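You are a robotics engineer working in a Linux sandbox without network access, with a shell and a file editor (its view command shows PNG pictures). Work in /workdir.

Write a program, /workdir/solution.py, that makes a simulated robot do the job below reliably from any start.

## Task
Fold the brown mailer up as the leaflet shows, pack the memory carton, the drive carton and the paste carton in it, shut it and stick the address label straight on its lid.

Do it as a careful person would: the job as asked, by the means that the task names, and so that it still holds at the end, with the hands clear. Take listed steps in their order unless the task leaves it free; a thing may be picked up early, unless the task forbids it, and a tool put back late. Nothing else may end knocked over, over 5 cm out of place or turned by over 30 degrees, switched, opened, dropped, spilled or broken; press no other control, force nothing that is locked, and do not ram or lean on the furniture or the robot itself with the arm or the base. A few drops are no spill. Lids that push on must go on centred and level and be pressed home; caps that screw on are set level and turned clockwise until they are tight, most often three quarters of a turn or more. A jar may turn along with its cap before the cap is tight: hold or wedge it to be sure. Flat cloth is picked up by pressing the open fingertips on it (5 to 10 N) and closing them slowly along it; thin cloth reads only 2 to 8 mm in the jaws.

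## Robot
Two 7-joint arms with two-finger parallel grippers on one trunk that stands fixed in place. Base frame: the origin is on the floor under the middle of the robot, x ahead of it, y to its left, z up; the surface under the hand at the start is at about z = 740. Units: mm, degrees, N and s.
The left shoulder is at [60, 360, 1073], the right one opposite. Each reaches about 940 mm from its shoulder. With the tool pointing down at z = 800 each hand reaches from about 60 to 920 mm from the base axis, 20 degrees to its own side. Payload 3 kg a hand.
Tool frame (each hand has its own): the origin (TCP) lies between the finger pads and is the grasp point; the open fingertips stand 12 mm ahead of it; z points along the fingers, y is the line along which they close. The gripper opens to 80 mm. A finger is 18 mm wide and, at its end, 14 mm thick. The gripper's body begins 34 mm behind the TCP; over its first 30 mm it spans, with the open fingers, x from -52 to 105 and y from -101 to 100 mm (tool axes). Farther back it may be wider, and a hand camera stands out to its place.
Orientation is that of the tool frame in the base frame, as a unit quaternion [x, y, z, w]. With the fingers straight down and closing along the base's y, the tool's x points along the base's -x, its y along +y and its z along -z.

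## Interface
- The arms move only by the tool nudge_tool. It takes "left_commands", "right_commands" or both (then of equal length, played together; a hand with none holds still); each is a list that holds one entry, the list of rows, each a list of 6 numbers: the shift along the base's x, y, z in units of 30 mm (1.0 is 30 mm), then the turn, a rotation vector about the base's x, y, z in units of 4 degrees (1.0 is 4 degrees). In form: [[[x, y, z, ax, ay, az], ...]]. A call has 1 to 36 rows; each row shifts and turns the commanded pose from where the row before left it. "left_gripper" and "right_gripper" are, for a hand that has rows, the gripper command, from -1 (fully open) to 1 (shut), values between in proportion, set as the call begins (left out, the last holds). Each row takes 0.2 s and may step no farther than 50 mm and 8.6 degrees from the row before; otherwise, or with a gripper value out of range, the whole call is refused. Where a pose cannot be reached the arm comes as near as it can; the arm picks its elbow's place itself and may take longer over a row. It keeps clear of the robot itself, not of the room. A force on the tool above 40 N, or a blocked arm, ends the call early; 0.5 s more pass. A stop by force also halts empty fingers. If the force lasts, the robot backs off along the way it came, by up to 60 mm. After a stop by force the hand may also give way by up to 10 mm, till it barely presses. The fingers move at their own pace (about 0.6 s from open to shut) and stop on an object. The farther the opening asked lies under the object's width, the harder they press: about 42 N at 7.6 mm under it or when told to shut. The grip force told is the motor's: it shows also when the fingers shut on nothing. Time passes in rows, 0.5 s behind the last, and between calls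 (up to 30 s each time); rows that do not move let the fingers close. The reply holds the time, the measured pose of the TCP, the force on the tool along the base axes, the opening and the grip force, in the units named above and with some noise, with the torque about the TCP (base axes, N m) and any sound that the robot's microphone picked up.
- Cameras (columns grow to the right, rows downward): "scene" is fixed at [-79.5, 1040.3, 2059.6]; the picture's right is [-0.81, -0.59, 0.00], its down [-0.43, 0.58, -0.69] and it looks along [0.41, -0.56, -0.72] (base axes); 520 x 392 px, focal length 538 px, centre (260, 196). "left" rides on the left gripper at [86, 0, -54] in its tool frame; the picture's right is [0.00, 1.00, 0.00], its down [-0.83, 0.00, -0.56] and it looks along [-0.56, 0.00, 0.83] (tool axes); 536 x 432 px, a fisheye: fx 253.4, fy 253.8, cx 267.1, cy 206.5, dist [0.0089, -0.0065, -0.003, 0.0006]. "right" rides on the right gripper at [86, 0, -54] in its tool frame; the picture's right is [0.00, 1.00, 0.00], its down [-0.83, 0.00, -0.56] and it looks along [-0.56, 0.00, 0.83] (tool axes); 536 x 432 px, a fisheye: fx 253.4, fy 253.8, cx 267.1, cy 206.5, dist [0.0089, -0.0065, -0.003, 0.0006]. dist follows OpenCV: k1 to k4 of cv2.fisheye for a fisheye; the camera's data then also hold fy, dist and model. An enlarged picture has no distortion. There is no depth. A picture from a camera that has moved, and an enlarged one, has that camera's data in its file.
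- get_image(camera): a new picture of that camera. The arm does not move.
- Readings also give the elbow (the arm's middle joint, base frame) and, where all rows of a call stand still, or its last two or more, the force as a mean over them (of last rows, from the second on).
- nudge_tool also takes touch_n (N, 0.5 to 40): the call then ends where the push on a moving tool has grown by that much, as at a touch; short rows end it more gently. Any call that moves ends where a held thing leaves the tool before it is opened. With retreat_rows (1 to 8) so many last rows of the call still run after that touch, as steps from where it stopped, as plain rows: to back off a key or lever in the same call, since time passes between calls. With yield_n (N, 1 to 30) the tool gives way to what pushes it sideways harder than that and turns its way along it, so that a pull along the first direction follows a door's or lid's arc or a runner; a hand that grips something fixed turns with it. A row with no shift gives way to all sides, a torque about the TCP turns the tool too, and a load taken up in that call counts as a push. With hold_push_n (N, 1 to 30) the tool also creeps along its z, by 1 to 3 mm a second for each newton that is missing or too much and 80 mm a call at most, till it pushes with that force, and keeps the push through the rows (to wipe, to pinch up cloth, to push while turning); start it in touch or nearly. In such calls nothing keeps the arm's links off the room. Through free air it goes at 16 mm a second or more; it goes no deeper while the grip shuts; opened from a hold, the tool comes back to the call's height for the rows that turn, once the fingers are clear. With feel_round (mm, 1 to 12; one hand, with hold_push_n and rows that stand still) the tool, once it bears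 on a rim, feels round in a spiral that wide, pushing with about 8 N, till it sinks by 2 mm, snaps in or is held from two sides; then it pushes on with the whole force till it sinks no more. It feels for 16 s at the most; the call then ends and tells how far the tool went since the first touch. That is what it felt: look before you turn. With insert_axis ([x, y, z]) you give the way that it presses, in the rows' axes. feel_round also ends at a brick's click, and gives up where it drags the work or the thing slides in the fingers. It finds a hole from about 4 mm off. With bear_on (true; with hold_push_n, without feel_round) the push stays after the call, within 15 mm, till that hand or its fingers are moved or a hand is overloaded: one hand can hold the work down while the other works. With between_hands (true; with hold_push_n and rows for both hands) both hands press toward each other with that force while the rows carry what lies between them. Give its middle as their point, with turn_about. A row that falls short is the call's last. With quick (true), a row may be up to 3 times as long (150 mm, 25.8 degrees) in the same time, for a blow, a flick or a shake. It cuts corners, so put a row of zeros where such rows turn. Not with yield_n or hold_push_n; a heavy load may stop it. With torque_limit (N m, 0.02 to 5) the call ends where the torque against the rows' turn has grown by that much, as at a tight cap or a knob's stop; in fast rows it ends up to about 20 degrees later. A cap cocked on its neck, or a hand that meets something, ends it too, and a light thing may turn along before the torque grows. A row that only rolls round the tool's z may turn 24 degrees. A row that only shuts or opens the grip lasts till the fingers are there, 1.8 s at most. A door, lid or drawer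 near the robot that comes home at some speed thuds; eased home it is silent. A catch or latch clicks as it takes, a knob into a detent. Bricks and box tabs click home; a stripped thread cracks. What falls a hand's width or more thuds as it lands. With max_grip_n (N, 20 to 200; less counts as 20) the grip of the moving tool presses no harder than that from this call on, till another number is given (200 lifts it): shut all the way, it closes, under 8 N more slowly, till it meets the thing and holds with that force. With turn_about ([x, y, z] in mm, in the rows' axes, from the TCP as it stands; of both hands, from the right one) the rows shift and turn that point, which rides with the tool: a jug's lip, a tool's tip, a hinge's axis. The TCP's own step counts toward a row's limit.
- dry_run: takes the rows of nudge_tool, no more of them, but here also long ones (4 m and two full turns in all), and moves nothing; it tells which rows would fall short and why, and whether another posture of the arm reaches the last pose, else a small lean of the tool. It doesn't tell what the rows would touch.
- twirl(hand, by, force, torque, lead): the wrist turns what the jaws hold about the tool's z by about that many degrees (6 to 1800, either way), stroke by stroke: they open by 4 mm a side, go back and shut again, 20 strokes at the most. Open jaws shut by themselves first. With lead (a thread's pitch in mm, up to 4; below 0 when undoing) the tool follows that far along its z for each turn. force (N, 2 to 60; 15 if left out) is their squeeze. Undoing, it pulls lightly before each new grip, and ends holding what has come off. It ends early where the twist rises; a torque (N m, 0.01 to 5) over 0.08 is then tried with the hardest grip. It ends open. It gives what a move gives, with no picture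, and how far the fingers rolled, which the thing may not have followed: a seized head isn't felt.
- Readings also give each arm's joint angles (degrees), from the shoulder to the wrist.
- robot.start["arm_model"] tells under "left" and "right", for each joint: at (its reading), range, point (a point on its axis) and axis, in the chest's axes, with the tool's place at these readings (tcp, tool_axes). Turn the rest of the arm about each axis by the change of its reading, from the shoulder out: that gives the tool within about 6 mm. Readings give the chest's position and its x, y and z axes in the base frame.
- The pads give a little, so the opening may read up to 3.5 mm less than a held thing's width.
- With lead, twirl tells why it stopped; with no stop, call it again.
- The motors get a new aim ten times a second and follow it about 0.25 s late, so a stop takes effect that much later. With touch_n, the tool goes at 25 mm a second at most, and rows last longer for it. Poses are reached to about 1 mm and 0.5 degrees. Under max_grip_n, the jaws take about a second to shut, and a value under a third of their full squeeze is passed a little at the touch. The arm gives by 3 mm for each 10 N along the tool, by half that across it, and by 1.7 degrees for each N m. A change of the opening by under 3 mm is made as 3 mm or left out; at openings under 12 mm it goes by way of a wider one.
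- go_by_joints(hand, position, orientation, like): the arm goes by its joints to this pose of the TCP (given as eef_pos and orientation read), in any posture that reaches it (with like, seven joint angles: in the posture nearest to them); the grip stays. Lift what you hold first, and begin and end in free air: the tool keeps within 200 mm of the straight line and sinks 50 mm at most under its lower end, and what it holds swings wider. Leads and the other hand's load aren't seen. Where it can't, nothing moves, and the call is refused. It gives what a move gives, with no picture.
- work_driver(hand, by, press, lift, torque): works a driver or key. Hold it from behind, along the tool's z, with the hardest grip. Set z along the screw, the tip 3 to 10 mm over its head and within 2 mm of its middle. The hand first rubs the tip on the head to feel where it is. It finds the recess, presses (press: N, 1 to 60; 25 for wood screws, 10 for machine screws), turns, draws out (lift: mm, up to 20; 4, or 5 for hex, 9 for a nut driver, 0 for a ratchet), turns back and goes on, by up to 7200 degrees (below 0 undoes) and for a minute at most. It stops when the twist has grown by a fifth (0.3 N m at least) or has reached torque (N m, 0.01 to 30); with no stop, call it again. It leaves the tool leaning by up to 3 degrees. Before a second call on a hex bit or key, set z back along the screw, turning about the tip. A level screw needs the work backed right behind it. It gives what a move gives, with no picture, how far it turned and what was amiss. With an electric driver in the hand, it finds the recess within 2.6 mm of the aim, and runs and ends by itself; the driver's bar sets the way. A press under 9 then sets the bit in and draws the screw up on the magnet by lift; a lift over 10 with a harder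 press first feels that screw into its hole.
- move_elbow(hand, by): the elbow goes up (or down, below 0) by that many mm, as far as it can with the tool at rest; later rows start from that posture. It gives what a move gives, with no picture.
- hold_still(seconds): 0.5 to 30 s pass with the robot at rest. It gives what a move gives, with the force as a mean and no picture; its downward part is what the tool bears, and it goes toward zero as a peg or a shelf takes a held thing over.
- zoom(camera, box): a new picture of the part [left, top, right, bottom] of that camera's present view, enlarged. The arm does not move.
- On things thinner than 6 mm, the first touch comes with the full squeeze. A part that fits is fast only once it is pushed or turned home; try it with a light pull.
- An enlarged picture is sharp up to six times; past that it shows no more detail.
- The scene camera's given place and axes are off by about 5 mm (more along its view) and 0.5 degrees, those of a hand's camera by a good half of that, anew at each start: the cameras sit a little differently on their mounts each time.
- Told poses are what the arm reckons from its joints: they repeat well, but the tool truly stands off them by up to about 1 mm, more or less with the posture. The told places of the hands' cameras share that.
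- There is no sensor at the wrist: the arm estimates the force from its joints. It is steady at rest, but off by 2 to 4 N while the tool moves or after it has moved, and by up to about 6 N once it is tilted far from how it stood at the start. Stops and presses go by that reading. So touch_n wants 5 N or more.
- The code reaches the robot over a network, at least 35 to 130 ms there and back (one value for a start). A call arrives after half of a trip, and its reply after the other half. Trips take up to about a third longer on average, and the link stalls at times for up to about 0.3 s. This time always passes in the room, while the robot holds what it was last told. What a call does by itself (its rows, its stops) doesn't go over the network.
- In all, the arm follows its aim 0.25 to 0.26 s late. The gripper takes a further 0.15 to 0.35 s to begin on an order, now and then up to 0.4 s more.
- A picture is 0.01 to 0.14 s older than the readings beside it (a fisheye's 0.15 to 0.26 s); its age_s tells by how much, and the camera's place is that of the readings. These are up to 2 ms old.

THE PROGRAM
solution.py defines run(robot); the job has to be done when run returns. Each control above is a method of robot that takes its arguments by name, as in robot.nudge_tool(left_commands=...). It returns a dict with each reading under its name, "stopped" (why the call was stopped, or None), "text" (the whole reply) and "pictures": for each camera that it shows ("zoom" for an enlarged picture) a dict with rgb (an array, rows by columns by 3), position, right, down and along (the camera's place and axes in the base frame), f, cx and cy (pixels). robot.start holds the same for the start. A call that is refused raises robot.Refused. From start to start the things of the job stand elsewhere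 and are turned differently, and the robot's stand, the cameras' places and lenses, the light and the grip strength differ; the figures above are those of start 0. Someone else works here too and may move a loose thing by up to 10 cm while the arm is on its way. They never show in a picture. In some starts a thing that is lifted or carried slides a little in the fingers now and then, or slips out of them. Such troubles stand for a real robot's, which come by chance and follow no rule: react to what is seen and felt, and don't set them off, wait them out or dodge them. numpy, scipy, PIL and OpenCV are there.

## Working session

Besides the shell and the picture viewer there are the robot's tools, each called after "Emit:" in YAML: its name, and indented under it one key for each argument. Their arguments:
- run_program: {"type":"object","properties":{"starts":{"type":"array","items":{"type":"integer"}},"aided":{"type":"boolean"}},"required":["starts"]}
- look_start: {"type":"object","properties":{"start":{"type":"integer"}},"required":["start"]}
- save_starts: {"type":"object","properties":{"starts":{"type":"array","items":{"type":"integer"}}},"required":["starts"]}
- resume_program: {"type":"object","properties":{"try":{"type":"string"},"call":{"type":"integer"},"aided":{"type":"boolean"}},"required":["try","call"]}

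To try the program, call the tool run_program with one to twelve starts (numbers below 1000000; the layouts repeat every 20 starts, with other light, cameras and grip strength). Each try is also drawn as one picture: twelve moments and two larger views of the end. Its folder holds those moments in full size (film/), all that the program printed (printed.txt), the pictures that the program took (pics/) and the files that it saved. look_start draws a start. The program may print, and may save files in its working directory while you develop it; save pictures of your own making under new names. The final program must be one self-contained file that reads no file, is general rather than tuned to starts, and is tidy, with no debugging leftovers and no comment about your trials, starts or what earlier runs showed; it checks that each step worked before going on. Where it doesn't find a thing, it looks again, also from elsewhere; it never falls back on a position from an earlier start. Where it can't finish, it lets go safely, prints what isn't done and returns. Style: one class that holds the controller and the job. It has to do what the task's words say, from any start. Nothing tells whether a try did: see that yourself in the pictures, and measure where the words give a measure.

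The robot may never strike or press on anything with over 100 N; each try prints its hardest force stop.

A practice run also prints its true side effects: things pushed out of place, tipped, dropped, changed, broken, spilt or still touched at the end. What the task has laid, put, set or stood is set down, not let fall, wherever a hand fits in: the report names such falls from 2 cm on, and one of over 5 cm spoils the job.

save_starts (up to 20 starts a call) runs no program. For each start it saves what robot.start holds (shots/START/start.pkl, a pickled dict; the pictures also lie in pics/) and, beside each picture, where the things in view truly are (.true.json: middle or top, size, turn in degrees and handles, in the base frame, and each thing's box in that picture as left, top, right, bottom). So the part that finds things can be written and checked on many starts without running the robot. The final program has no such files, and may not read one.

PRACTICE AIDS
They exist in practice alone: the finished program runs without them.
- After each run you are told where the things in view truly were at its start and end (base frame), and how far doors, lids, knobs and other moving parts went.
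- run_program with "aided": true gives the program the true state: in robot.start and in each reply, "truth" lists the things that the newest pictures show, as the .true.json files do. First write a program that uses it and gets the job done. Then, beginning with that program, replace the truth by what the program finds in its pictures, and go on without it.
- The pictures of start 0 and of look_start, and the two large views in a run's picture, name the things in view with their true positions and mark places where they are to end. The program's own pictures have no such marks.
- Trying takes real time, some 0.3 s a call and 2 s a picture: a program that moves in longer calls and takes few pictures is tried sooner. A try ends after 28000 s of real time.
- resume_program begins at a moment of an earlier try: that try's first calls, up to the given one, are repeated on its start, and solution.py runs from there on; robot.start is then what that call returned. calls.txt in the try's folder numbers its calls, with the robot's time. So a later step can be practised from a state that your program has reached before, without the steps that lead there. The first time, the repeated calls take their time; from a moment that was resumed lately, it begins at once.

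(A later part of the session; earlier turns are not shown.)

Emit:
run_program:
  starts: [478,465,463,468,460,461,466,473,474,476,469,498]
  aided: false

```text
start 478: the program ran to its end; ended at 978 s after 619 calls; force stops 0; side effects: none; picture: runs/103_start478/film.png
truly, at the start (base frame, mm): brown mailer middle [388.0, 242.0, 741.0], turned -88.0 degrees; memory carton middle [350.0, -108.0, 748.0], turned 171.0 degrees; brown mailer inside top [392.0, 242.0, 743.0], turned -88.0 degrees; drive carton middle [519.0, -49.0, 748.0], turned -63.0 degrees; paste carton middle [612.0, -5.0, 748.0], turned -55.0 degrees; address label middle [629.0, 455.0, 815.0], turned -110.0 degrees; brown mailer left back ear middle [473.0, 365.0, 741.0], turned to 0.0 degrees (shut 90.0, open 0.0); brown mailer left outer wall middle [383.0, 374.0, 741.0], turned to -0.0 degrees (shut 90.0, open 0.0); brown mailer left wall top middle [382.0, 411.0, 741.0], turned to 0.0 degrees (shut 90.0, open 0.0); brown mailer left inner wall middle [381.0, 448.0, 741.0], turned to 0.0 degrees (shut 90.0, open 0.0); brown mailer left lid wing middle [563.0, 360.0, 741.0], turned to 0.0 degrees (shut 90.0, open 0.0); brown mailer back wall middle [478.0, 245.0, 741.0], turned to -0.0 degrees (shut 90.0, open 0.0); brown mailer right inner wall middle [395.0, 35.0, 741.0], turned to 0.0 degrees (shut 90.0, open 0.0); brown mailer left front ear middle [295.0, 359.0, 741.0], turned to -0.0 degrees (shut 90.0, open 0.0); brown mailer right wall top middle [393.0, 72.0, 741.0], turned to 0.0 degrees (shut 90.0, open 0.0); brown mailer lid middle [567.0, 248.0, 741.0], turned to -0.0 degrees (shut 90.0, open 0.0)
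truly, at the end (base frame, mm): address label middle [474.0, -6.0, 809.0], turned -89.0 degrees; brown mailer left wall top middle [472.0, 106.0, 810.0], turned to 88.6 degrees (shut 90.0, open 0.0); brown mailer right wall top middle [478.0, -84.0, 809.0], turned to 90.8 degrees (shut 90.0, open 0.0); brown mailer left outer wall middle [472.0, 110.0, 776.0], turned to 89.6 degrees (shut 90.0, open 0.0); brown mailer right outer wall middle [478.0, -87.0, 776.0], turned to 89.6 degrees (shut 90.0, open 0.0); brown mailer left lid wing middle [474.0, 99.0, 782.0], turned to 89.1 degrees (shut 90.0, open 0.0); brown mailer left inner wall middle [473.0, 102.0, 776.0], turned to 90.8 degrees (shut 90.0, open 0.0); brown mailer right inner wall middle [478.0, -80.0, 776.0], turned to 88.6 degrees (shut 90.0, open 0.0); brown mailer lid middle [476.0, 11.0, 807.0], turned to 91.5 degrees (shut 90.0, open 0.0); brown mailer front wall middle [418.0, 10.0, 775.0], turned to 89.4 degrees (shut 90.0, open 0.0); label feeder middle [668.0, 441.0, 777.0], turned -110.0 degrees; blue memory module middle [572.0, 605.0, 753.0], turned -90.0 degrees; leaflet middle [829.0, 82.0, 873.0], turned -103.0 degrees; red wireless card middle [629.0, 612.0, 753.0], turned -90.0 degrees
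truly, parts that move: brown mailer left back ear turns from 90 (shut) to 0 (open) degrees: 0 at the start, -0.1 to 149.7 on the way, 89.5 at the end; brown mailer left outer wall turns from 90 (shut) to 0 (open) degrees: -0 at the start, -1.2 to 90.6 on the way, 89.6 at the end; brown mailer left wall top turns from 90 (shut) to 0 (open) degrees: 0 at the start, -0.6 to 96.2 on the way, 88.6 at the end; brown mailer left inner wall turns from 90 (shut) to 0 (open) degrees: 0 at the start, 0 to 113.2 on the way, 90.8 at the end; brown mailer left lid wing turns from 90 (shut) to 0 (open) degrees: 0 at the start, -0.4 to 159.6 on the way, 89.1 at the end; brown mailer back wall turns from 90 (shut) to 0 (open) degrees: -0 at the start, -0 to 91.1 on the way, 90.9 at the end; brown mailer right inner wall turns from 90 (shut) to 0 (open) degrees: 0 at the start, 0 to 111.4 on the way, 88.6 at the end; brown mailer left front ear turns from 90 (shut) to 0 (open) degrees: -0 at the start, -18.5 to 157.7 on the way, 89.5 at the end
The mailer is folded, packed, shut and labelled.

start 465: the program ran to its end; ended at 909 s after 583 calls; force stops 0; side effects: none; picture: runs/103_start465/film.png
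truly, at the start (base frame, mm): brown mailer middle [457.0, 1.0, 741.0], turned -67.0 degrees; memory carton middle [296.0, -202.0, 748.0], turned -76.0 degrees; brown mailer inside top [461.0, 2.0, 743.0], turned -67.0 degrees; drive carton middle [434.0, -275.0, 748.0], turned 169.0 degrees; paste carton middle [679.0, -125.0, 748.0], turned -44.0 degrees; address label middle [501.0, 359.0, 815.0], turned -75.0 degrees; brown mailer left back ear middle [492.0, 146.0, 741.0], turned to 0.0 degrees (shut 90.0, open 0.0); label feeder middle [541.0, 369.0, 777.0], turned -75.0 degrees; brown mailer left wall top middle [390.0, 157.0, 741.0], turned to 0.0 degrees (shut 90.0, open 0.0); brown mailer left inner wall middle [376.0, 191.0, 741.0], turned to 0.0 degrees (shut 90.0, open 0.0); brown mailer left lid wing middle [578.0, 174.0, 741.0], turned to 0.0 degrees (shut 90.0, open 0.0); brown mailer left outer wall middle [405.0, 123.0, 741.0], turned to -0.0 degrees (shut 90.0, open 0.0); brown mailer right inner wall middle [538.0, -189.0, 741.0], turned to 0.0 degrees (shut 90.0, open 0.0); brown mailer right wall top middle [524.0, -156.0, 741.0], turned to 0.0 degrees (shut 90.0, open 0.0); brown mailer right front ear middle [422.0, -145.0, 741.0], turned to -0.0 degrees (shut 90.0, open 0.0); brown mailer right outer wall middle [509.0, -121.0, 741.0], turned to -0.0 degrees (shut 90.0, open 0.0)
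truly, at the end (base frame, mm): address label middle [498.0, -12.0, 809.0], turned -83.0 degrees; brown mailer left wall top middle [484.0, 102.0, 810.0], turned to 87.3 degrees (shut 90.0, open 0.0); brown mailer right wall top middle [509.0, -87.0, 810.0], turned to 86.6 degrees (shut 90.0, open 0.0); label feeder middle [541.0, 369.0, 777.0], turned -75.0 degrees; brown mailer left outer wall middle [484.0, 105.0, 776.0], turned to 89.6 degrees (shut 90.0, open 0.0); brown mailer right outer wall middle [509.0, -90.0, 776.0], turned to 89.6 degrees (shut 90.0, open 0.0); brown mailer left inner wall middle [485.0, 98.0, 776.0], turned to 92.1 degrees (shut 90.0, open 0.0); brown mailer right inner wall middle [508.0, -83.0, 776.0], turned to 92.8 degrees (shut 90.0, open 0.0); brown mailer lid middle [497.0, 8.0, 807.0], turned to 91.5 degrees (shut 90.0, open 0.0); brown mailer front wall middle [440.0, 0.0, 775.0], turned to 89.4 degrees (shut 90.0, open 0.0); blue memory module middle [572.0, 505.0, 753.0], turned -90.0 degrees; red wireless card middle [629.0, 512.0, 753.0], turned -90.0 degrees; purple usb board middle [686.0, 494.0, 755.0], turned -90.0 degrees; card rest middle [632.0, 552.0, 745.0], turned -90.0 degrees; yellow clock cell middle [686.0, 552.0, 753.0], turned -90.0 degrees
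truly, parts that move: brown mailer left back ear turns from 90 (shut) to 0 (open) degrees: 0 at the start, 0 to 149.8 on the way, 89.5 at the end; brown mailer left wall top turns from 90 (shut) to 0 (open) degrees: 0 at the start, -1.6 to 88.9 on the way, 87.3 at the end; brown mailer left inner wall turns from 90 (shut) to 0 (open) degrees: 0 at the start, 0 to 138.6 on the way, 92.1 at the end; brown mailer left lid wing turns from 90 (shut) to 0 (open) degrees: 0 at the start, -0.3 to 156.1 on the way, 89.1 at the end; brown mailer left outer wall turns from 90 (shut) to 0 (open) degrees: -0 at the start, -1.9 to 90.5 on the way, 89.6 at the end; brown mailer right inner wall turns from 90 (shut) to 0 (open) degrees: 0 at the start, 0 to 139.5 on the way, 92.8 at the end; brown mailer right wall top turns from 90 (shut) to 0 (open) degrees: 0 at the start, -1.4 to 89.3 on the way, 86.6 at the end; brown mailer right front ear turns from 90 (shut) to 0 (open) degrees: -0 at the start, -40.6 to 154.7 on the way, 89.5 at the end
The mailer is folded, packed, shut and labelled.

start 463: the program ran to its end; ended at 1125 s after 718 calls; force stops 1, the hardest at 40 N; side effects: none; picture: runs/103_start463/film.png
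truly, at the start (base frame, mm): brown mailer middle [383.0, 79.0, 741.0], turned -120.0 degrees; memory carton middle [406.0, -164.0, 748.0], turned 23.0 degrees; brown mailer inside top [386.0, 77.0, 743.0], turned -120.0 degrees; drive carton middle [552.0, -176.0, 748.0], turned 10.0 degrees; paste carton middle [673.0, -207.0, 748.0], turned 113.0 degrees; address label middle [485.0, 378.0, 815.0], turned -118.0 degrees; label feeder middle [521.0, 359.0, 777.0], turned -118.0 degrees; brown mailer right lid wing middle [483.0, -107.0, 741.0], turned to 0.0 degrees (shut 90.0, open 0.0); brown mailer left inner wall middle [485.0, 259.0, 741.0], turned to 0.0 degrees (shut 90.0, open 0.0); brown mailer left wall top middle [467.0, 227.0, 741.0], turned to 0.0 degrees (shut 90.0, open 0.0); brown mailer left back ear middle [520.0, 139.0, 741.0], turned to 0.0 degrees (shut 90.0, open 0.0); brown mailer right back ear middle [401.0, -69.0, 741.0], turned to 0.0 degrees (shut 90.0, open 0.0); brown mailer left outer wall middle [448.0, 194.0, 741.0], turned to -0.0 degrees (shut 90.0, open 0.0); brown mailer tuck flap middle [613.0, -52.0, 741.0], turned to -0.0 degrees (shut 90.0, open 0.0); brown mailer lid middle [539.0, -10.0, 741.0], turned to -0.0 degrees (shut 90.0, open 0.0); brown mailer left lid wing middle [594.0, 88.0, 741.0], turned to 0.0 degrees (shut 90.0, open 0.0)
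truly, at the end (base frame, mm): address label middle [480.0, -11.0, 809.0], turned -85.0 degrees; label feeder middle [521.0, 359.0, 777.0], turned -118.0 degrees; blue memory module middle [572.0, 505.0, 753.0], turned -90.0 degrees; red wireless card middle [629.0, 512.0, 753.0], turned -90.0 degrees; purple usb board middle [686.0, 494.0, 755.0], turned -90.0 degrees; brown mailer left wall top middle [473.0, 104.0, 809.0], turned to 90.5 degrees (shut 90.0, open 0.0); brown mailer right wall top middle [488.0, -86.0, 810.0], turned to 88.0 degrees (shut 90.0, open 0.0); card rest middle [632.0, 552.0, 745.0], turned -90.0 degrees; brown mailer left outer wall middle [472.0, 107.0, 776.0], turned to 89.6 degrees (shut 90.0, open 0.0); brown mailer left lid wing middle [475.0, 96.0, 782.0], turned to 89.1 degrees (shut 90.0, open 0.0); yellow clock cell middle [686.0, 552.0, 753.0], turned -90.0 degrees; blue memory module middle [572.0, 599.0, 753.0], turned -90.0 degrees; brown mailer left inner wall middle [473.0, 100.0, 776.0], turned to 88.9 degrees (shut 90.0, open 0.0); brown mailer right outer wall middle [488.0, -89.0, 776.0], turned to 89.6 degrees (shut 90.0, open 0.0); brown mailer right inner wall middle [488.0, -82.0, 776.0], turned to 91.4 degrees (shut 90.0, open 0.0); black storage card middle [629.0, 602.0, 753.0], turned -90.0 degrees
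truly, parts that move: brown mailer right lid wing turns from 90 (shut) to 0 (open) degrees: 0 at the start, -33.3 to 156.8 on the way, 89.1 at the end; brown mailer left inner wall turns from 90 (shut) to 0 (open) degrees: 0 at the start, 0 to 137.2 on the way, 88.9 at the end; brown mailer left wall top turns from 90 (shut) to 0 (open) degrees: 0 at the start, -0.5 to 91.8 on the way, 90.5 at the end; brown mailer left back ear turns from 90 (shut) to 0 (open) degrees: 0 at the start, -0.1 to 149.1 on the way, 89.5 at the end; brown mailer right back ear turns from 90 (shut) to 0 (open) degrees: 0 at the start, -0.1 to 148.8 on the way, 89.5 at the end; brown mailer left outer wall turns from 90 (shut) to 0 (open) degrees: -0 at the start, -1.8 to 90.4 on the way, 89.6 at the end; brown mailer tuck flap turns from 90 (shut) to 0 (open) degrees: -0 at the start, -0.1 to 127.3 on the way, 88.1 at the end; brown mailer lid turns from 90 (shut) to 0 (open) degrees: -0 at the start, -2.2 to 91.5 on the way, 91.5 at the end
Trying again to stick the label on: stopped in row 6 (right hand): the force on the tool passed its limit at 40 N (the readings are from after the stop); the commanded pose is now the measured one
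Trying again to stick the label on: a thing is not found
Trying again to stick the label on: a thing is not found
Trying again to stick the label on: a thing is not found
Gave up: stick the label on: a thing is not found. Not done: stick the label on; check the label.

start 468: the program ran to its end; ended at 1034 s after 606 calls; force stops 0; side effects: none; picture: runs/103_start468/film.png
truly, at the start (base frame, mm): brown mailer middle [343.0, -110.0, 741.0], turned -91.0 degrees; memory carton middle [429.0, -339.0, 748.0], turned -124.0 degrees; brown mailer inside top [347.0, -110.0, 743.0], turned -91.0 degrees; drive carton middle [545.0, -325.0, 748.0], turned -30.0 degrees; paste carton middle [668.0, -336.0, 748.0], turned -167.0 degrees; address label middle [511.0, 262.0, 815.0], turned -87.0 degrees; brown mailer tuck flap middle [607.0, -113.0, 741.0], turned to -0.0 degrees (shut 90.0, open 0.0); brown mailer left lid wing middle [524.0, 0.0, 741.0], turned to 0.0 degrees (shut 90.0, open 0.0); leaflet middle [872.0, -58.0, 873.0], turned -88.0 degrees; brown mailer lid middle [522.0, -112.0, 741.0], turned to -0.0 degrees (shut 90.0, open 0.0); brown mailer left back ear middle [434.0, 9.0, 741.0], turned to 0.0 degrees (shut 90.0, open 0.0); brown mailer right inner wall middle [340.0, -316.0, 741.0], turned to 0.0 degrees (shut 90.0, open 0.0); brown mailer back wall middle [433.0, -111.0, 741.0], turned to -0.0 degrees (shut 90.0, open 0.0); brown mailer right wall top middle [340.0, -279.0, 741.0], turned to 0.0 degrees (shut 90.0, open 0.0); brown mailer right back ear middle [430.0, -231.0, 741.0], turned to 0.0 degrees (shut 90.0, open 0.0); brown mailer right lid wing middle [520.0, -224.0, 741.0], turned to 0.0 degrees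 (shut 90.0, open 0.0)
truly, at the end (base frame, mm): address label middle [495.0, -78.0, 809.0], turned -84.0 degrees; brown mailer left wall top middle [485.0, 36.0, 809.0], turned to 94.0 degrees (shut 90.0, open 0.0); brown mailer right wall top middle [504.0, -153.0, 810.0], turned to 88.8 degrees (shut 90.0, open 0.0); label feeder middle [552.0, 264.0, 777.0], turned -87.0 degrees; brown mailer left outer wall middle [484.0, 40.0, 776.0], turned to 89.6 degrees (shut 90.0, open 0.0); brown mailer right outer wall middle [504.0, -156.0, 776.0], turned to 89.6 degrees (shut 90.0, open 0.0); brown mailer left inner wall middle [485.0, 33.0, 776.0], turned to 85.4 degrees (shut 90.0, open 0.0); brown mailer right inner wall middle [503.0, -149.0, 776.0], turned to 90.6 degrees (shut 90.0, open 0.0); brown mailer lid middle [495.0, -58.0, 807.0], turned to 91.5 degrees (shut 90.0, open 0.0); brown mailer front wall middle [438.0, -64.0, 775.0], turned to 89.4 degrees (shut 90.0, open 0.0); red wireless card middle [629.0, 412.0, 753.0], turned -90.0 degrees; purple usb board middle [686.0, 394.0, 755.0], turned -90.0 degrees; card rest middle [632.0, 452.0, 745.0], turned -90.0 degrees; blue memory module middle [572.0, 499.0, 753.0], turned -90.0 degrees; yellow clock cell middle [686.0, 452.0, 753.0], turned -90.0 degrees; black storage card middle [629.0, 502.0, 753.0], turned -90.0 degrees
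truly, parts that move: brown mailer tuck flap turns from 90 (shut) to 0 (open) degrees: -0 at the start, -0.2 to 129.7 on the way, 88.1 at the end; brown mailer left lid wing turns from 90 (shut) to 0 (open) degrees: 0 at the start, -1.5 to 155.9 on the way, 89.1 at the end; brown mailer lid turns from 90 (shut) to 0 (open) degrees: -0 at the start, -1.8 to 91.5 on the way, 91.5 at the end; brown mailer left back ear turns from 90 (shut) to 0 (open) degrees: 0 at the start, 0 to 148 on the way, 89.5 at the end; brown mailer right inner wall turns from 90 (shut) to 0 (open) degrees: 0 at the start, 0 to 134.9 on the way, 90.6 at the end; brown mailer back wall turns from 90 (shut) to 0 (open) degrees: -0 at the start, -0 to 91.1 on the way, 90.9 at the end; brown mailer right wall top turns from 90 (shut) to 0 (open) degrees: 0 at the start, -0.1 to 91.7 on the way, 88.8 at the end; brown mailer right back ear turns from 90 (shut) to 0 (open) degrees: 0 at the start, -0.1 to 149.2 on the way, 89.5 at the end
Trying again to pack the paste carton: the paste carton is not in the jaws
The mailer is folded, packed, shut and labelled.

start 460: the program ran to its end; ended at 921 s after 591 calls; force stops 0; side effects: none; picture: runs/103_start460/film.png
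truly, at the start (base frame, mm): brown mailer middle [460.0, 103.0, 741.0], turned -86.0 degrees; memory carton middle [522.0, -199.0, 748.0], turned -25.0 degrees; brown mailer inside top [464.0, 103.0, 743.0], turned -86.0 degrees; drive carton middle [653.0, -192.0, 748.0], turned -8.0 degrees; paste carton middle [651.0, -65.0, 748.0], turned -176.0 degrees; address label middle [608.0, 363.0, 815.0], turned -102.0 degrees; label feeder middle [647.0, 354.0, 777.0], turned -102.0 degrees; brown mailer left inner wall middle [446.0, 309.0, 741.0], turned to 0.0 degrees (shut 90.0, open 0.0); brown mailer left wall top middle [448.0, 272.0, 741.0], turned to 0.0 degrees (shut 90.0, open 0.0); brown mailer left back ear middle [540.0, 228.0, 741.0], turned to 0.0 degrees (shut 90.0, open 0.0); brown mailer left outer wall middle [451.0, 235.0, 741.0], turned to -0.0 degrees (shut 90.0, open 0.0); brown mailer left lid wing middle [631.0, 227.0, 741.0], turned to 0.0 degrees (shut 90.0, open 0.0); brown mailer right inner wall middle [473.0, -104.0, 741.0], turned to 0.0 degrees (shut 90.0, open 0.0); brown mailer left front ear middle [363.0, 216.0, 741.0], turned to -0.0 degrees (shut 90.0, open 0.0); brown mailer right wall top middle [471.0, -67.0, 741.0], turned to 0.0 degrees (shut 90.0, open 0.0); brown mailer back wall middle [550.0, 109.0, 741.0], turned to -0.0 degrees (shut 90.0, open 0.0)
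truly, at the end (base frame, mm): address label middle [481.0, -19.0, 809.0], turned -88.0 degrees; brown mailer left wall top middle [476.0, 97.0, 810.0], turned to 87.2 degrees (shut 90.0, open 0.0); brown mailer right wall top middle [483.0, -94.0, 810.0], turned to 86.7 degrees (shut 90.0, open 0.0); brown mailer left outer wall middle [476.0, 100.0, 776.0], turned to 89.6 degrees (shut 90.0, open 0.0); brown mailer right outer wall middle [483.0, -97.0, 776.0], turned to 89.6 degrees (shut 90.0, open 0.0); brown mailer left lid wing middle [478.0, 89.0, 782.0], turned to 89.1 degrees (shut 90.0, open 0.0); brown mailer left inner wall middle [476.0, 93.0, 776.0], turned to 92.2 degrees (shut 90.0, open 0.0); brown mailer right inner wall middle [483.0, -90.0, 776.0], turned to 92.7 degrees (shut 90.0, open 0.0); label feeder middle [647.0, 354.0, 777.0], turned -102.0 degrees; brown mailer lid middle [480.0, 1.0, 807.0], turned to 91.5 degrees (shut 90.0, open 0.0); brown mailer front wall middle [423.0, -1.0, 775.0], turned to 89.3 degrees (shut 90.0, open 0.0); brown mailer back wall middle [535.0, 4.0, 776.0], turned to 90.9 degrees (shut 90.0, open 0.0)
truly, parts that move: brown mailer left inner wall turns from 90 (shut) to 0 (open) degrees: 0 at the start, -0.1 to 136.9 on the way, 92.2 at the end; brown mailer left wall top turns from 90 (shut) to 0 (open) degrees: 0 at the start, -1.6 to 90.1 on the way, 87.2 at the end; brown mailer left back ear turns from 90 (shut) to 0 (open) degrees: 0 at the start, -0.1 to 150.2 on the way, 89.5 at the end; brown mailer left outer wall turns from 90 (shut) to 0 (open) degrees: -0 at the start, -1.4 to 90.4 on the way, 89.6 at the end; brown mailer left lid wing turns from 90 (shut) to 0 (open) degrees: 0 at the start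, -1.1 to 158.2 on the way, 89.1 at the end; brown mailer right inner wall turns from 90 (shut) to 0 (open) degrees: 0 at the start, 0 to 138.9 on the way, 92.7 at the end; brown mailer left front ear turns from 90 (shut) to 0 (open) degrees: -0 at the start, -18.8 to 152.4 on the way, 89.5 at the end; brown mailer right wall top turns from 90 (shut) to 0 (open) degrees: 0 at the start, -1.6 to 88.5 on the way, 86.7 at the end
The mailer is folded, packed, shut and labelled.

start 461: the program ran to its end; ended at 904 s after 565 calls; force stops 0; side effects: none; picture: runs/103_start461/film.png
truly, at the start (base frame, mm): brown mailer middle [388.0, 141.0, 741.0], turned -93.0 degrees; memory carton middle [341.0, -175.0, 748.0], turned 82.0 degrees; brown mailer inside top [392.0, 141.0, 743.0], turned -93.0 degrees; drive carton middle [653.0, -170.0, 748.0], turned 151.0 degrees; paste carton middle [535.0, -92.0, 748.0], turned 71.0 degrees; address label middle [647.0, 339.0, 815.0], turned -105.0 degrees; label feeder middle [686.0, 328.0, 777.0], turned -105.0 degrees; brown mailer left lid wing middle [573.0, 243.0, 741.0], turned to 0.0 degrees (shut 90.0, open 0.0); brown mailer left back ear middle [483.0, 256.0, 741.0], turned to 0.0 degrees (shut 90.0, open 0.0); brown mailer lid middle [567.0, 131.0, 741.0], turned to -0.0 degrees (shut 90.0, open 0.0); brown mailer tuck flap middle [652.0, 127.0, 741.0], turned to -0.0 degrees (shut 90.0, open 0.0); brown mailer back wall middle [478.0, 136.0, 741.0], turned to -0.0 degrees (shut 90.0, open 0.0); brown mailer left outer wall middle [395.0, 273.0, 741.0], turned to -0.0 degrees (shut 90.0, open 0.0); brown mailer left wall top middle [397.0, 311.0, 741.0], turned to 0.0 degrees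 (shut 90.0, open 0.0); brown mailer left inner wall middle [399.0, 347.0, 741.0], turned to 0.0 degrees (shut 90.0, open 0.0); brown mailer right lid wing middle [561.0, 19.0, 741.0], turned to 0.0 degrees (shut 90.0, open 0.0)
truly, at the end (base frame, mm): address label middle [497.0, -6.0, 809.0], turned -86.0 degrees; brown mailer left wall top middle [489.0, 109.0, 809.0], turned to 93.7 degrees (shut 90.0, open 0.0); brown mailer right wall top middle [503.0, -81.0, 810.0], turned to 88.9 degrees (shut 90.0, open 0.0); brown mailer left outer wall middle [489.0, 112.0, 776.0], turned to 89.6 degrees (shut 90.0, open 0.0); brown mailer right outer wall middle [504.0, -85.0, 776.0], turned to 89.6 degrees (shut 90.0, open 0.0); brown mailer right inner wall middle [503.0, -77.0, 776.0], turned to 90.5 degrees (shut 90.0, open 0.0); brown mailer lid middle [497.0, 14.0, 807.0], turned to 91.5 degrees (shut 90.0, open 0.0); label feeder middle [685.0, 328.0, 777.0], turned -105.0 degrees; brown mailer front wall middle [440.0, 10.0, 775.0], turned to 89.4 degrees (shut 90.0, open 0.0); blue memory module middle [572.0, 555.0, 753.0], turned -90.0 degrees; red wireless card middle [629.0, 562.0, 753.0], turned -90.0 degrees; purple usb board middle [686.0, 544.0, 755.0], turned -90.0 degrees; card rest middle [632.0, 602.0, 745.0], turned -90.0 degrees
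truly, parts that move: brown mailer left lid wing turns from 90 (shut) to 0 (open) degrees: 0 at the start, -0.8 to 157.4 on the way, 89.1 at the end; brown mailer left back ear turns from 90 (shut) to 0 (open) degrees: 0 at the start, 0 to 148.6 on the way, 89.5 at the end; brown mailer lid turns from 90 (shut) to 0 (open) degrees: -0 at the start, -2.5 to 91.5 on the way, 91.5 at the end; brown mailer tuck flap turns from 90 (shut) to 0 (open) degrees: -0 at the start, -0.8 to 127.6 on the way, 88.1 at the end; brown mailer back wall turns from 90 (shut) to 0 (open) degrees: -0 at the start, -0 to 91.1 on the way, 90.9 at the end; brown mailer left outer wall turns from 90 (shut) to 0 (open) degrees: -0 at the start, -1.7 to 90.5 on the way, 89.6 at the end; brown mailer left wall top turns from 90 (shut) to 0 (open) degrees: 0 at the start, -0.6 to 94.9 on the way, 93.7 at the end; brown mailer left inner wall turns from 90 (shut) to 0 (open) degrees: 0 at the start, 0 to 135.9 on the way, 85.7 at the end
The mailer is folded, packed, shut and labelled.

start 466: the program ran to its end; ended at 875 s after 554 calls; force stops 0; side effects: none; picture: runs/103_start466/film.png
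truly, at the start (base frame, mm): brown mailer middle [476.0, -10.0, 741.0], turned -68.0 degrees; memory carton middle [768.0, -293.0, 748.0], turned 95.0 degrees; brown mailer inside top [480.0, -9.0, 743.0], turned -68.0 degrees; drive carton middle [445.0, -287.0, 748.0], turned 15.0 degrees; paste carton middle [672.0, -197.0, 748.0], turned 24.0 degrees; address label middle [718.0, 268.0, 815.0], turned -119.0 degrees; brown mailer left lid wing middle [601.0, 160.0, 741.0], turned to 0.0 degrees (shut 90.0, open 0.0); brown mailer left back ear middle [515.0, 134.0, 741.0], turned to 0.0 degrees (shut 90.0, open 0.0); brown mailer right inner wall middle [553.0, -202.0, 741.0], turned to 0.0 degrees (shut 90.0, open 0.0); brown mailer right wall top middle [539.0, -168.0, 741.0], turned to 0.0 degrees (shut 90.0, open 0.0); brown mailer left wall top middle [413.0, 148.0, 741.0], turned to 0.0 degrees (shut 90.0, open 0.0); brown mailer left outer wall middle [427.0, 113.0, 741.0], turned to -0.0 degrees (shut 90.0, open 0.0); brown mailer left inner wall middle [400.0, 182.0, 741.0], turned to 0.0 degrees (shut 90.0, open 0.0); label feeder middle [754.0, 248.0, 777.0], turned -119.0 degrees; brown mailer right front ear middle [438.0, -155.0, 741.0], turned to -0.0 degrees (shut 90.0, open 0.0); brown mailer lid middle [643.0, 56.0, 741.0], turned to -0.0 degrees (shut 90.0, open 0.0)
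truly, at the end (base frame, mm): address label middle [498.0, -8.0, 809.0], turned -84.0 degrees; brown mailer left wall top middle [488.0, 105.0, 810.0], turned to 87.8 degrees (shut 90.0, open 0.0); brown mailer right wall top middle [508.0, -84.0, 810.0], turned to 85.3 degrees (shut 90.0, open 0.0); brown mailer left outer wall middle [487.0, 109.0, 776.0], turned to 89.6 degrees (shut 90.0, open 0.0); brown mailer right outer wall middle [508.0, -87.0, 776.0], turned to 89.6 degrees (shut 90.0, open 0.0); brown mailer left inner wall middle [488.0, 102.0, 776.0], turned to 91.6 degrees (shut 90.0, open 0.0); brown mailer right inner wall middle [507.0, -80.0, 777.0], turned to 94.0 degrees (shut 90.0, open 0.0); brown mailer lid middle [498.0, 11.0, 807.0], turned to 91.5 degrees (shut 90.0, open 0.0); brown mailer front wall middle [441.0, 5.0, 775.0], turned to 89.4 degrees (shut 90.0, open 0.0); label feeder middle [754.0, 248.0, 777.0], turned -119.0 degrees; blue memory module middle [672.0, 455.0, 753.0], turned -90.0 degrees; blue memory module middle [672.0, 549.0, 753.0], turned -90.0 degrees; card rest middle [732.0, 502.0, 745.0], turned -90.0 degrees
truly, parts that move: brown mailer left lid wing turns from 90 (shut) to 0 (open) degrees: 0 at the start, -1.1 to 161.5 on the way, 90.1 at the end; brown mailer left back ear turns from 90 (shut) to 0 (open) degrees: 0 at the start, 0 to 149.1 on the way, 89.5 at the end; brown mailer right inner wall turns from 90 (shut) to 0 (open) degrees: 0 at the start, 0 to 136.1 on the way, 94 at the end; brown mailer right wall top turns from 90 (shut) to 0 (open) degrees: 0 at the start, 0 to 89.5 on the way, 85.3 at the end; brown mailer left wall top turns from 90 (shut) to 0 (open) degrees: 0 at the start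, -0.5 to 89.4 on the way, 87.8 at the end; brown mailer left outer wall turns from 90 (shut) to 0 (open) degrees: -0 at the start, -1.5 to 90.5 on the way, 89.6 at the end; brown mailer left inner wall turns from 90 (shut) to 0 (open) degrees: 0 at the start, 0 to 137.1 on the way, 91.6 at the end; brown mailer right front ear turns from 90 (shut) to 0 (open) degrees: -0 at the start, -40.5 to 154.9 on the way, 89.5 at the end
The mailer is folded, packed, shut and labelled.

start 473: the program ran to its end; ended at 889 s after 565 calls; force stops 0; side effects: none; picture: runs/103_start473/film.png
truly, at the start (base frame, mm): brown mailer middle [568.0, -68.0, 741.0], turned 40.0 degrees; memory carton middle [489.0, -288.0, 748.0], turned 101.0 degrees; brown mailer inside top [565.0, -65.0, 743.0], turned 40.0 degrees; drive carton middle [744.0, -249.0, 748.0], turned 70.0 degrees; paste carton middle [612.0, -288.0, 748.0], turned 154.0 degrees; address label middle [672.0, 257.0, 815.0], turned -122.0 degrees; brown mailer right back ear middle [603.0, 77.0, 741.0], turned to 0.0 degrees (shut 90.0, open 0.0); label feeder middle [707.0, 236.0, 777.0], turned -122.0 degrees; brown mailer right lid wing middle [539.0, 141.0, 741.0], turned to 0.0 degrees (shut 90.0, open 0.0); brown mailer left front ear middle [533.0, -214.0, 741.0], turned to -0.0 degrees (shut 90.0, open 0.0); brown mailer right wall top middle [698.0, 41.0, 741.0], turned to 0.0 degrees (shut 90.0, open 0.0); brown mailer right outer wall middle [670.0, 17.0, 741.0], turned to -0.0 degrees (shut 90.0, open 0.0); brown mailer right inner wall middle [726.0, 65.0, 741.0], turned to 0.0 degrees (shut 90.0, open 0.0); brown mailer back wall middle [510.0, 1.0, 741.0], turned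 to -0.0 degrees (shut 90.0, open 0.0); brown mailer lid middle [453.0, 69.0, 741.0], turned to -0.0 degrees (shut 90.0, open 0.0); brown mailer tuck flap middle [398.0, 135.0, 741.0], turned to -0.0 degrees (shut 90.0, open 0.0)
truly, at the end (base frame, mm): address label middle [494.0, -10.0, 809.0], turned -86.0 degrees; brown mailer left wall top middle [485.0, 105.0, 809.0], turned to 93.2 degrees (shut 90.0, open 0.0); brown mailer right wall top middle [500.0, -85.0, 810.0], turned to 88.7 degrees (shut 90.0, open 0.0); brown mailer left outer wall middle [484.0, 108.0, 776.0], turned to 89.6 degrees (shut 90.0, open 0.0); brown mailer left lid wing middle [487.0, 98.0, 782.0], turned to 89.1 degrees (shut 90.0, open 0.0); brown mailer left inner wall middle [485.0, 101.0, 776.0], turned to 86.2 degrees (shut 90.0, open 0.0); brown mailer right outer wall middle [500.0, -88.0, 776.0], turned to 89.6 degrees (shut 90.0, open 0.0); brown mailer right inner wall middle [500.0, -81.0, 776.0], turned to 90.7 degrees (shut 90.0, open 0.0); brown mailer lid middle [493.0, 10.0, 807.0], turned to 91.5 degrees (shut 90.0, open 0.0); brown mailer front wall middle [436.0, 6.0, 775.0], turned to 89.4 degrees (shut 90.0, open 0.0); label feeder middle [707.0, 236.0, 777.0], turned -122.0 degrees; blue memory module middle [622.0, 455.0, 753.0], turned -90.0 degrees; red wireless card middle [679.0, 462.0, 753.0], turned -90.0 degrees; blue memory module middle [622.0, 549.0, 753.0], turned -90.0 degrees; purple usb board middle [736.0, 444.0, 755.0], turned -90.0 degrees; card rest middle [682.0, 502.0, 745.0], turned -90.0 degrees
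truly, parts that move: brown mailer right back ear turns from 90 (shut) to 0 (open) degrees: 0 at the start, -0.1 to 148.9 on the way, 89.5 at the end; brown mailer right lid wing turns from 90 (shut) to 0 (open) degrees: 0 at the start, -27.5 to 157.1 on the way, 89.1 at the end; brown mailer left front ear turns from 90 (shut) to 0 (open) degrees: -0 at the start, -43.9 to 153.6 on the way, 89.5 at the end; brown mailer right wall top turns from 90 (shut) to 0 (open) degrees: 0 at the start, -0.1 to 99.6 on the way, 88.7 at the end; brown mailer right outer wall turns from 90 (shut) to 0 (open) degrees: -0 at the start, -0 to 90.4 on the way, 89.6 at the end; brown mailer right inner wall turns from 90 (shut) to 0 (open) degrees: 0 at the start, -0.3 to 102.6 on the way, 90.7 at the end; brown mailer back wall turns from 90 (shut) to 0 (open) degrees: -0 at the start, -0 to 91.1 on the way, 90.9 at the end; brown mailer lid turns from 90 (shut) to 0 (open) degrees: -0 at the start, -2.2 to 91.5 on the way, 91.5 at the end
The mailer is folded, packed, shut and labelled.

start 474: the program ran to its end; ended at 952 s after 602 calls; force stops 2, the hardest at 40 N; side effects: none; picture: runs/103_start474/film.png
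truly, at the start (base frame, mm): brown mailer middle [451.0, 35.0, 741.0], turned -82.0 degrees; memory carton middle [798.0, -246.0, 748.0], turned 85.0 degrees; brown mailer inside top [455.0, 35.0, 743.0], turned -82.0 degrees; drive carton middle [484.0, -247.0, 748.0], turned 158.0 degrees; paste carton middle [646.0, -229.0, 748.0], turned -40.0 degrees; address label middle [600.0, 312.0, 815.0], turned -72.0 degrees; label feeder middle [639.0, 324.0, 777.0], turned -72.0 degrees; brown mailer right inner wall middle [481.0, -170.0, 741.0], turned to 0.0 degrees (shut 90.0, open 0.0); brown mailer right wall top middle [475.0, -133.0, 741.0], turned to 0.0 degrees (shut 90.0, open 0.0); brown mailer left lid wing middle [613.0, 171.0, 741.0], turned to 0.0 degrees (shut 90.0, open 0.0); brown mailer left back ear middle [522.0, 166.0, 741.0], turned to 0.0 degrees (shut 90.0, open 0.0); brown mailer right outer wall middle [470.0, -96.0, 741.0], turned to -0.0 degrees (shut 90.0, open 0.0); brown mailer right back ear middle [557.0, -71.0, 741.0], turned to 0.0 degrees (shut 90.0, open 0.0); brown mailer left wall top middle [427.0, 203.0, 741.0], turned to 0.0 degrees (shut 90.0, open 0.0); brown mailer left inner wall middle [422.0, 239.0, 741.0], turned to 0.0 degrees (shut 90.0, open 0.0); brown mailer left outer wall middle [432.0, 166.0, 741.0], turned to -0.0 degrees (shut 90.0, open 0.0)
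truly, at the end (base frame, mm): address label middle [495.0, -42.0, 809.0], turned -83.0 degrees; brown mailer left wall top middle [484.0, 71.0, 809.0], turned to 92.7 degrees (shut 90.0, open 0.0); brown mailer right wall top middle [507.0, -118.0, 810.0], turned to 85.7 degrees (shut 90.0, open 0.0); brown mailer left outer wall middle [483.0, 74.0, 776.0], turned to 89.6 degrees (shut 90.0, open 0.0); brown mailer right outer wall middle [507.0, -121.0, 776.0], turned to 89.6 degrees (shut 90.0, open 0.0); brown mailer right inner wall middle [506.0, -114.0, 777.0], turned to 93.7 degrees (shut 90.0, open 0.0); label feeder middle [639.0, 324.0, 777.0], turned -72.0 degrees; brown mailer lid middle [496.0, -23.0, 807.0], turned to 91.5 degrees (shut 90.0, open 0.0); brown mailer front wall middle [439.0, -30.0, 775.0], turned to 89.3 degrees (shut 90.0, open 0.0); blue memory module middle [672.0, 505.0, 753.0], turned -90.0 degrees
truly, parts that move: brown mailer right inner wall turns from 90 (shut) to 0 (open) degrees: 0 at the start, 0 to 128.6 on the way, 93.7 at the end; brown mailer right wall top turns from 90 (shut) to 0 (open) degrees: 0 at the start, -0.2 to 88.9 on the way, 85.7 at the end; brown mailer left lid wing turns from 90 (shut) to 0 (open) degrees: 0 at the start, -0.3 to 158.7 on the way, 89.1 at the end; brown mailer left back ear turns from 90 (shut) to 0 (open) degrees: 0 at the start, 0 to 149.8 on the way, 89.5 at the end; brown mailer right outer wall turns from 90 (shut) to 0 (open) degrees: -0 at the start, -0 to 90.5 on the way, 89.6 at the end; brown mailer right back ear turns from 90 (shut) to 0 (open) degrees: 0 at the start, -0.1 to 149.1 on the way, 89.5 at the end; brown mailer left wall top turns from 90 (shut) to 0 (open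) degrees: 0 at the start, -0.5 to 94.3 on the way, 92.7 at the end; brown mailer left inner wall turns from 90 (shut) to 0 (open) degrees: 0 at the start, 0 to 137.6 on the way, 86.7 at the end
Trying again to stick the label on: stopped in row 1 (left hand): the force on the tool passed its limit at 40 N (the readings are from after the stop); the commanded pose is now the measured one
The mailer is folded, packed, shut and labelled.

start 476: the program ran to its end; ended at 942 s after 609 calls; force stops 0; side effects: none; picture: runs/103_start476/film.png
truly, at the start (base frame, mm): brown mailer middle [463.0, 51.0, 741.0], turned -79.0 degrees; memory carton middle [415.0, -177.0, 748.0], turned 100.0 degrees; brown mailer inside top [467.0, 52.0, 743.0], turned -79.0 degrees; drive carton middle [813.0, -157.0, 748.0], turned -129.0 degrees; paste carton middle [641.0, -157.0, 748.0], turned -15.0 degrees; address label middle [669.0, 344.0, 815.0], turned -53.0 degrees; brown mailer left back ear middle [528.0, 186.0, 741.0], turned to 0.0 degrees (shut 90.0, open 0.0); brown mailer left lid wing middle [618.0, 195.0, 741.0], turned to 0.0 degrees (shut 90.0, open 0.0); brown mailer left wall top middle [431.0, 218.0, 741.0], turned to 0.0 degrees (shut 90.0, open 0.0); brown mailer left inner wall middle [424.0, 254.0, 741.0], turned to 0.0 degrees (shut 90.0, open 0.0); brown mailer left outer wall middle [438.0, 181.0, 741.0], turned to -0.0 degrees (shut 90.0, open 0.0); label feeder middle [701.0, 369.0, 777.0], turned -53.0 degrees; brown mailer back wall middle [552.0, 68.0, 741.0], turned to -0.0 degrees (shut 90.0, open 0.0); brown mailer lid middle [639.0, 85.0, 741.0], turned to -0.0 degrees (shut 90.0, open 0.0); brown mailer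 right inner wall middle [503.0, -152.0, 741.0], turned to 0.0 degrees (shut 90.0, open 0.0); brown mailer tuck flap middle [723.0, 102.0, 741.0], turned to -0.0 degrees (shut 90.0, open 0.0)
truly, at the end (base frame, mm): address label middle [498.0, -10.0, 809.0], turned -83.0 degrees; brown mailer left wall top middle [483.0, 103.0, 810.0], turned to 88.0 degrees (shut 90.0, open 0.0); brown mailer right wall top middle [507.0, -85.0, 810.0], turned to 85.0 degrees (shut 90.0, open 0.0); brown mailer left outer wall middle [483.0, 107.0, 776.0], turned to 89.6 degrees (shut 90.0, open 0.0); brown mailer right outer wall middle [508.0, -89.0, 776.0], turned to 89.6 degrees (shut 90.0, open 0.0); brown mailer left inner wall middle [483.0, 100.0, 776.0], turned to 91.4 degrees (shut 90.0, open 0.0); brown mailer right inner wall middle [507.0, -82.0, 777.0], turned to 94.4 degrees (shut 90.0, open 0.0); brown mailer lid middle [496.0, 9.0, 807.0], turned to 91.5 degrees (shut 90.0, open 0.0); brown mailer front wall middle [439.0, 2.0, 775.0], turned to 89.4 degrees (shut 90.0, open 0.0); label feeder middle [701.0, 369.0, 777.0], turned -53.0 degrees; blue memory module middle [672.0, 555.0, 753.0], turned -90.0 degrees
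truly, parts that move: brown mailer left back ear turns from 90 (shut) to 0 (open) degrees: 0 at the start, 0 to 148.3 on the way, 89.5 at the end; brown mailer left lid wing turns from 90 (shut) to 0 (open) degrees: 0 at the start, -0.7 to 157.4 on the way, 89.1 at the end; brown mailer left wall top turns from 90 (shut) to 0 (open) degrees: 0 at the start, -0.5 to 96.2 on the way, 88 at the end; brown mailer left inner wall turns from 90 (shut) to 0 (open) degrees: 0 at the start, 0 to 110.3 on the way, 91.4 at the end; brown mailer left outer wall turns from 90 (shut) to 0 (open) degrees: -0 at the start, -0.5 to 90.5 on the way, 89.6 at the end; brown mailer back wall turns from 90 (shut) to 0 (open) degrees: -0 at the start, -0 to 91.1 on the way, 90.9 at the end; brown mailer lid turns from 90 (shut) to 0 (open) degrees: -0 at the start, -2.3 to 91.5 on the way, 91.5 at the end; brown mailer right inner wall turns from 90 (shut) to 0 (open) degrees: 0 at the start, 0 to 138.3 on the way, 94.4 at the end
Trying again to pack the memory carton: stopped in row 7 (right hand): the held thing left the tool; the commanded pose is now the measured one
The mailer is folded, packed, shut and labelled.

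start 469: the program ran to its end; ended at 976 s after 602 calls; force stops 0; side effects: none; picture: runs/103_start469/film.png
truly, at the start (base frame, mm): brown mailer middle [430.0, 127.0, 741.0], turned -62.0 degrees; memory carton middle [373.0, -178.0, 748.0], turned -18.0 degrees; brown mailer inside top [434.0, 129.0, 743.0], turned -62.0 degrees; drive carton middle [498.0, -169.0, 748.0], turned 161.0 degrees; paste carton middle [661.0, -81.0, 748.0], turned -126.0 degrees; address label middle [578.0, 374.0, 815.0], turned -55.0 degrees; label feeder middle [611.0, 398.0, 777.0], turned -55.0 degrees; brown mailer left lid wing middle [535.0, 311.0, 741.0], turned to 0.0 degrees (shut 90.0, open 0.0); brown mailer right inner wall middle [528.0, -55.0, 741.0], turned to 0.0 degrees (shut 90.0, open 0.0); brown mailer lid middle [588.0, 212.0, 741.0], turned to -0.0 degrees (shut 90.0, open 0.0); brown mailer tuck flap middle [663.0, 253.0, 741.0], turned to -0.0 degrees (shut 90.0, open 0.0); brown mailer left back ear middle [452.0, 275.0, 741.0], turned to 0.0 degrees (shut 90.0, open 0.0); brown mailer right wall top middle [511.0, -22.0, 741.0], turned to 0.0 degrees (shut 90.0, open 0.0); brown mailer back wall middle [510.0, 170.0, 741.0], turned to -0.0 degrees (shut 90.0, open 0.0); brown mailer right outer wall middle [493.0, 11.0, 741.0], turned to -0.0 degrees (shut 90.0, open 0.0); brown mailer right front ear middle [408.0, -21.0, 741.0], turned to -0.0 degrees (shut 90.0, open 0.0)
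truly, at the end (base frame, mm): address label middle [494.0, -9.0, 809.0], turned -84.0 degrees; brown mailer left wall top middle [484.0, 106.0, 809.0], turned to 93.7 degrees (shut 90.0, open 0.0); brown mailer right wall top middle [503.0, -84.0, 810.0], turned to 88.1 degrees (shut 90.0, open 0.0); brown mailer left outer wall middle [484.0, 109.0, 776.0], turned to 89.6 degrees (shut 90.0, open 0.0); brown mailer right outer wall middle [503.0, -87.0, 776.0], turned to 89.6 degrees (shut 90.0, open 0.0); brown mailer right inner wall middle [503.0, -80.0, 776.0], turned to 91.3 degrees (shut 90.0, open 0.0); label feeder middle [611.0, 398.0, 777.0], turned -55.0 degrees; brown mailer lid middle [494.0, 11.0, 807.0], turned to 91.5 degrees (shut 90.0, open 0.0); brown mailer front wall middle [437.0, 5.0, 775.0], turned to 89.4 degrees (shut 90.0, open 0.0); blue memory module middle [572.0, 555.0, 753.0], turned -90.0 degrees; red wireless card middle [629.0, 562.0, 753.0], turned -90.0 degrees; purple usb board middle [686.0, 544.0, 755.0], turned -90.0 degrees; card rest middle [632.0, 602.0, 745.0], turned -90.0 degrees
truly, parts that move: brown mailer left lid wing turns from 90 (shut) to 0 (open) degrees: 0 at the start, 0 to 159.8 on the way, 89.5 at the end; brown mailer right inner wall turns from 90 (shut) to 0 (open) degrees: 0 at the start, 0 to 109.6 on the way, 91.3 at the end; brown mailer lid turns from 90 (shut) to 0 (open) degrees: -0 at the start, -2.3 to 91.5 on the way, 91.5 at the end; brown mailer tuck flap turns from 90 (shut) to 0 (open) degrees: -0 at the start, -0.5 to 129.3 on the way, 88.1 at the end; brown mailer left back ear turns from 90 (shut) to 0 (open) degrees: 0 at the start, -0.1 to 148 on the way, 89.5 at the end; brown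 mailer right wall top turns from 90 (shut) to 0 (open) degrees: 0 at the start, 0 to 99.4 on the way, 88.1 at the end; brown mailer back wall turns from 90 (shut) to 0 (open) degrees: -0 at the start, -0 to 91.1 on the way, 90.9 at the end; brown mailer right outer wall turns from 90 (shut) to 0 (open) degrees: -0 at the start, -0 to 90.4 on the way, 89.6 at the end
The mailer is folded, packed, shut and labelled.

start 498: the program ran to its end; ended at 1230 s after 751 calls; force stops 9, the hardest at 57 N; side effects: none; picture: runs/103_start498/film.png
truly, at the start (base frame, mm): brown mailer middle [388.0, 241.0, 741.0], turned -88.0 degrees; memory carton middle [350.0, -108.0, 748.0], turned 171.0 degrees; brown mailer inside top [392.0, 242.0, 743.0], turned -88.0 degrees; drive carton middle [519.0, -49.0, 748.0], turned -63.0 degrees; paste carton middle [612.0, -5.0, 748.0], turned -55.0 degrees; address label middle [630.0, 455.0, 815.0], turned -110.0 degrees; label feeder middle [668.0, 441.0, 777.0], turned -110.0 degrees; brown mailer left lid wing middle [563.0, 360.0, 741.0], turned to 0.0 degrees (shut 90.0, open 0.0); brown mailer left back ear middle [473.0, 364.0, 741.0], turned to 0.0 degrees (shut 90.0, open 0.0); brown mailer lid middle [567.0, 247.0, 741.0], turned to -0.0 degrees (shut 90.0, open 0.0); brown mailer back wall middle [478.0, 244.0, 741.0], turned to -0.0 degrees (shut 90.0, open 0.0); brown mailer tuck flap middle [652.0, 250.0, 741.0], turned to -0.0 degrees (shut 90.0, open 0.0); brown mailer left outer wall middle [383.0, 374.0, 741.0], turned to -0.0 degrees (shut 90.0, open 0.0); brown mailer left wall top middle [382.0, 411.0, 741.0], turned to 0.0 degrees (shut 90.0, open 0.0); brown mailer left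 inner wall middle [381.0, 448.0, 741.0], turned to 0.0 degrees (shut 90.0, open 0.0); blue memory module middle [572.0, 605.0, 753.0], turned -90.0 degrees
truly, at the end (base frame, mm): brown mailer middle [427.0, 99.0, 741.0], turned -96.0 degrees; memory carton middle [520.0, -169.0, 748.0], turned 180.0 degrees; brown mailer inside top [431.0, 99.0, 743.0], turned -96.0 degrees; drive carton middle [290.0, -150.0, 748.0], turned -90.0 degrees; paste carton middle [621.0, -160.0, 748.0], turned -90.0 degrees; address label middle [630.0, 455.0, 815.0], turned -110.0 degrees; brown mailer left lid wing middle [493.0, 205.0, 864.0], turned to -0.2 degrees (shut 90.0, open 0.0); brown mailer tuck flap middle [493.0, 92.0, 945.0], turned to -32.4 degrees (shut 90.0, open 0.0); brown mailer left wall top middle [438.0, 194.0, 810.0], turned to 87.2 degrees (shut 90.0, open 0.0); label feeder middle [668.0, 441.0, 777.0], turned -110.0 degrees; brown mailer lid middle [480.0, 93.0, 864.0], turned to 1.4 degrees (shut 90.0, open 0.0); brown mailer left outer wall middle [438.0, 197.0, 776.0], turned to 89.6 degrees (shut 90.0, open 0.0); brown mailer left inner wall middle [437.0, 190.0, 776.0], turned to 92.2 degrees (shut 90.0, open 0.0); brown mailer left front ear middle [407.0, 197.0, 774.0], turned to 89.5 degrees (shut 90.0, open 0.0); blue memory module middle [572.0, 605.0, 753.0], turned -90.0 degrees; brown mailer back wall middle [483.0, 93.0, 776.0], turned to 90.9 degrees (shut 90.0, open 0.0)
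truly, parts that move: brown mailer left lid wing turns from 90 (shut) to 0 (open) degrees: 0 at the start, -1.5 to 1.8 on the way, -0.2 at the end; brown mailer left back ear turns from 90 (shut) to 0 (open) degrees: 0 at the start, -0.1 to 149.9 on the way, 89.5 at the end; brown mailer lid turns from 90 (shut) to 0 (open) degrees: -0 at the start, -0 to 10 on the way, 1.4 at the end; brown mailer back wall turns from 90 (shut) to 0 (open) degrees: -0 at the start, -0 to 91 on the way, 90.9 at the end; brown mailer tuck flap turns from 90 (shut) to 0 (open) degrees: -0 at the start, -61.8 to 0.1 on the way, -32.4 at the end; brown mailer left outer wall turns from 90 (shut) to 0 (open) degrees: -0 at the start, -2 to 90.6 on the way, 89.6 at the end; brown mailer left wall top turns from 90 (shut) to 0 (open) degrees: 0 at the start, -0.6 to 92 on the way, 87.2 at the end; brown mailer left inner wall turns from 90 (shut) to 0 (open) degrees: 0 at the start, -0.1 to 109.9 on the way, 92.2 at the end
Trying again to find the things: stopped (right hand): the force on the tool passed its limit at 40 N (the readings are from after the stop) (hand on the other arm); the commanded pose is now the measured one
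Trying again to find the things: go_by_joints was refused: it found no way there; nothing moved
Trying again to move the drive carton aside: the drive carton is not in the jaws
Trying again to fold the right wall: the right arm falls short
Trying again to fold the right wall: the right wall has not latched
Trying again to fold the right wall: the right wall has not latched
Trying again to fold the right wall: the right wall has not latched
Gave up: fold the right wall: the right wall has not latched. Not done: fold the right wall; pack the memory carton; pack the drive carton; pack the paste carton; slide the box within reach of both arms; fold the left wing; fold the right wing; shut the lid; stick the label on; check the label.
```

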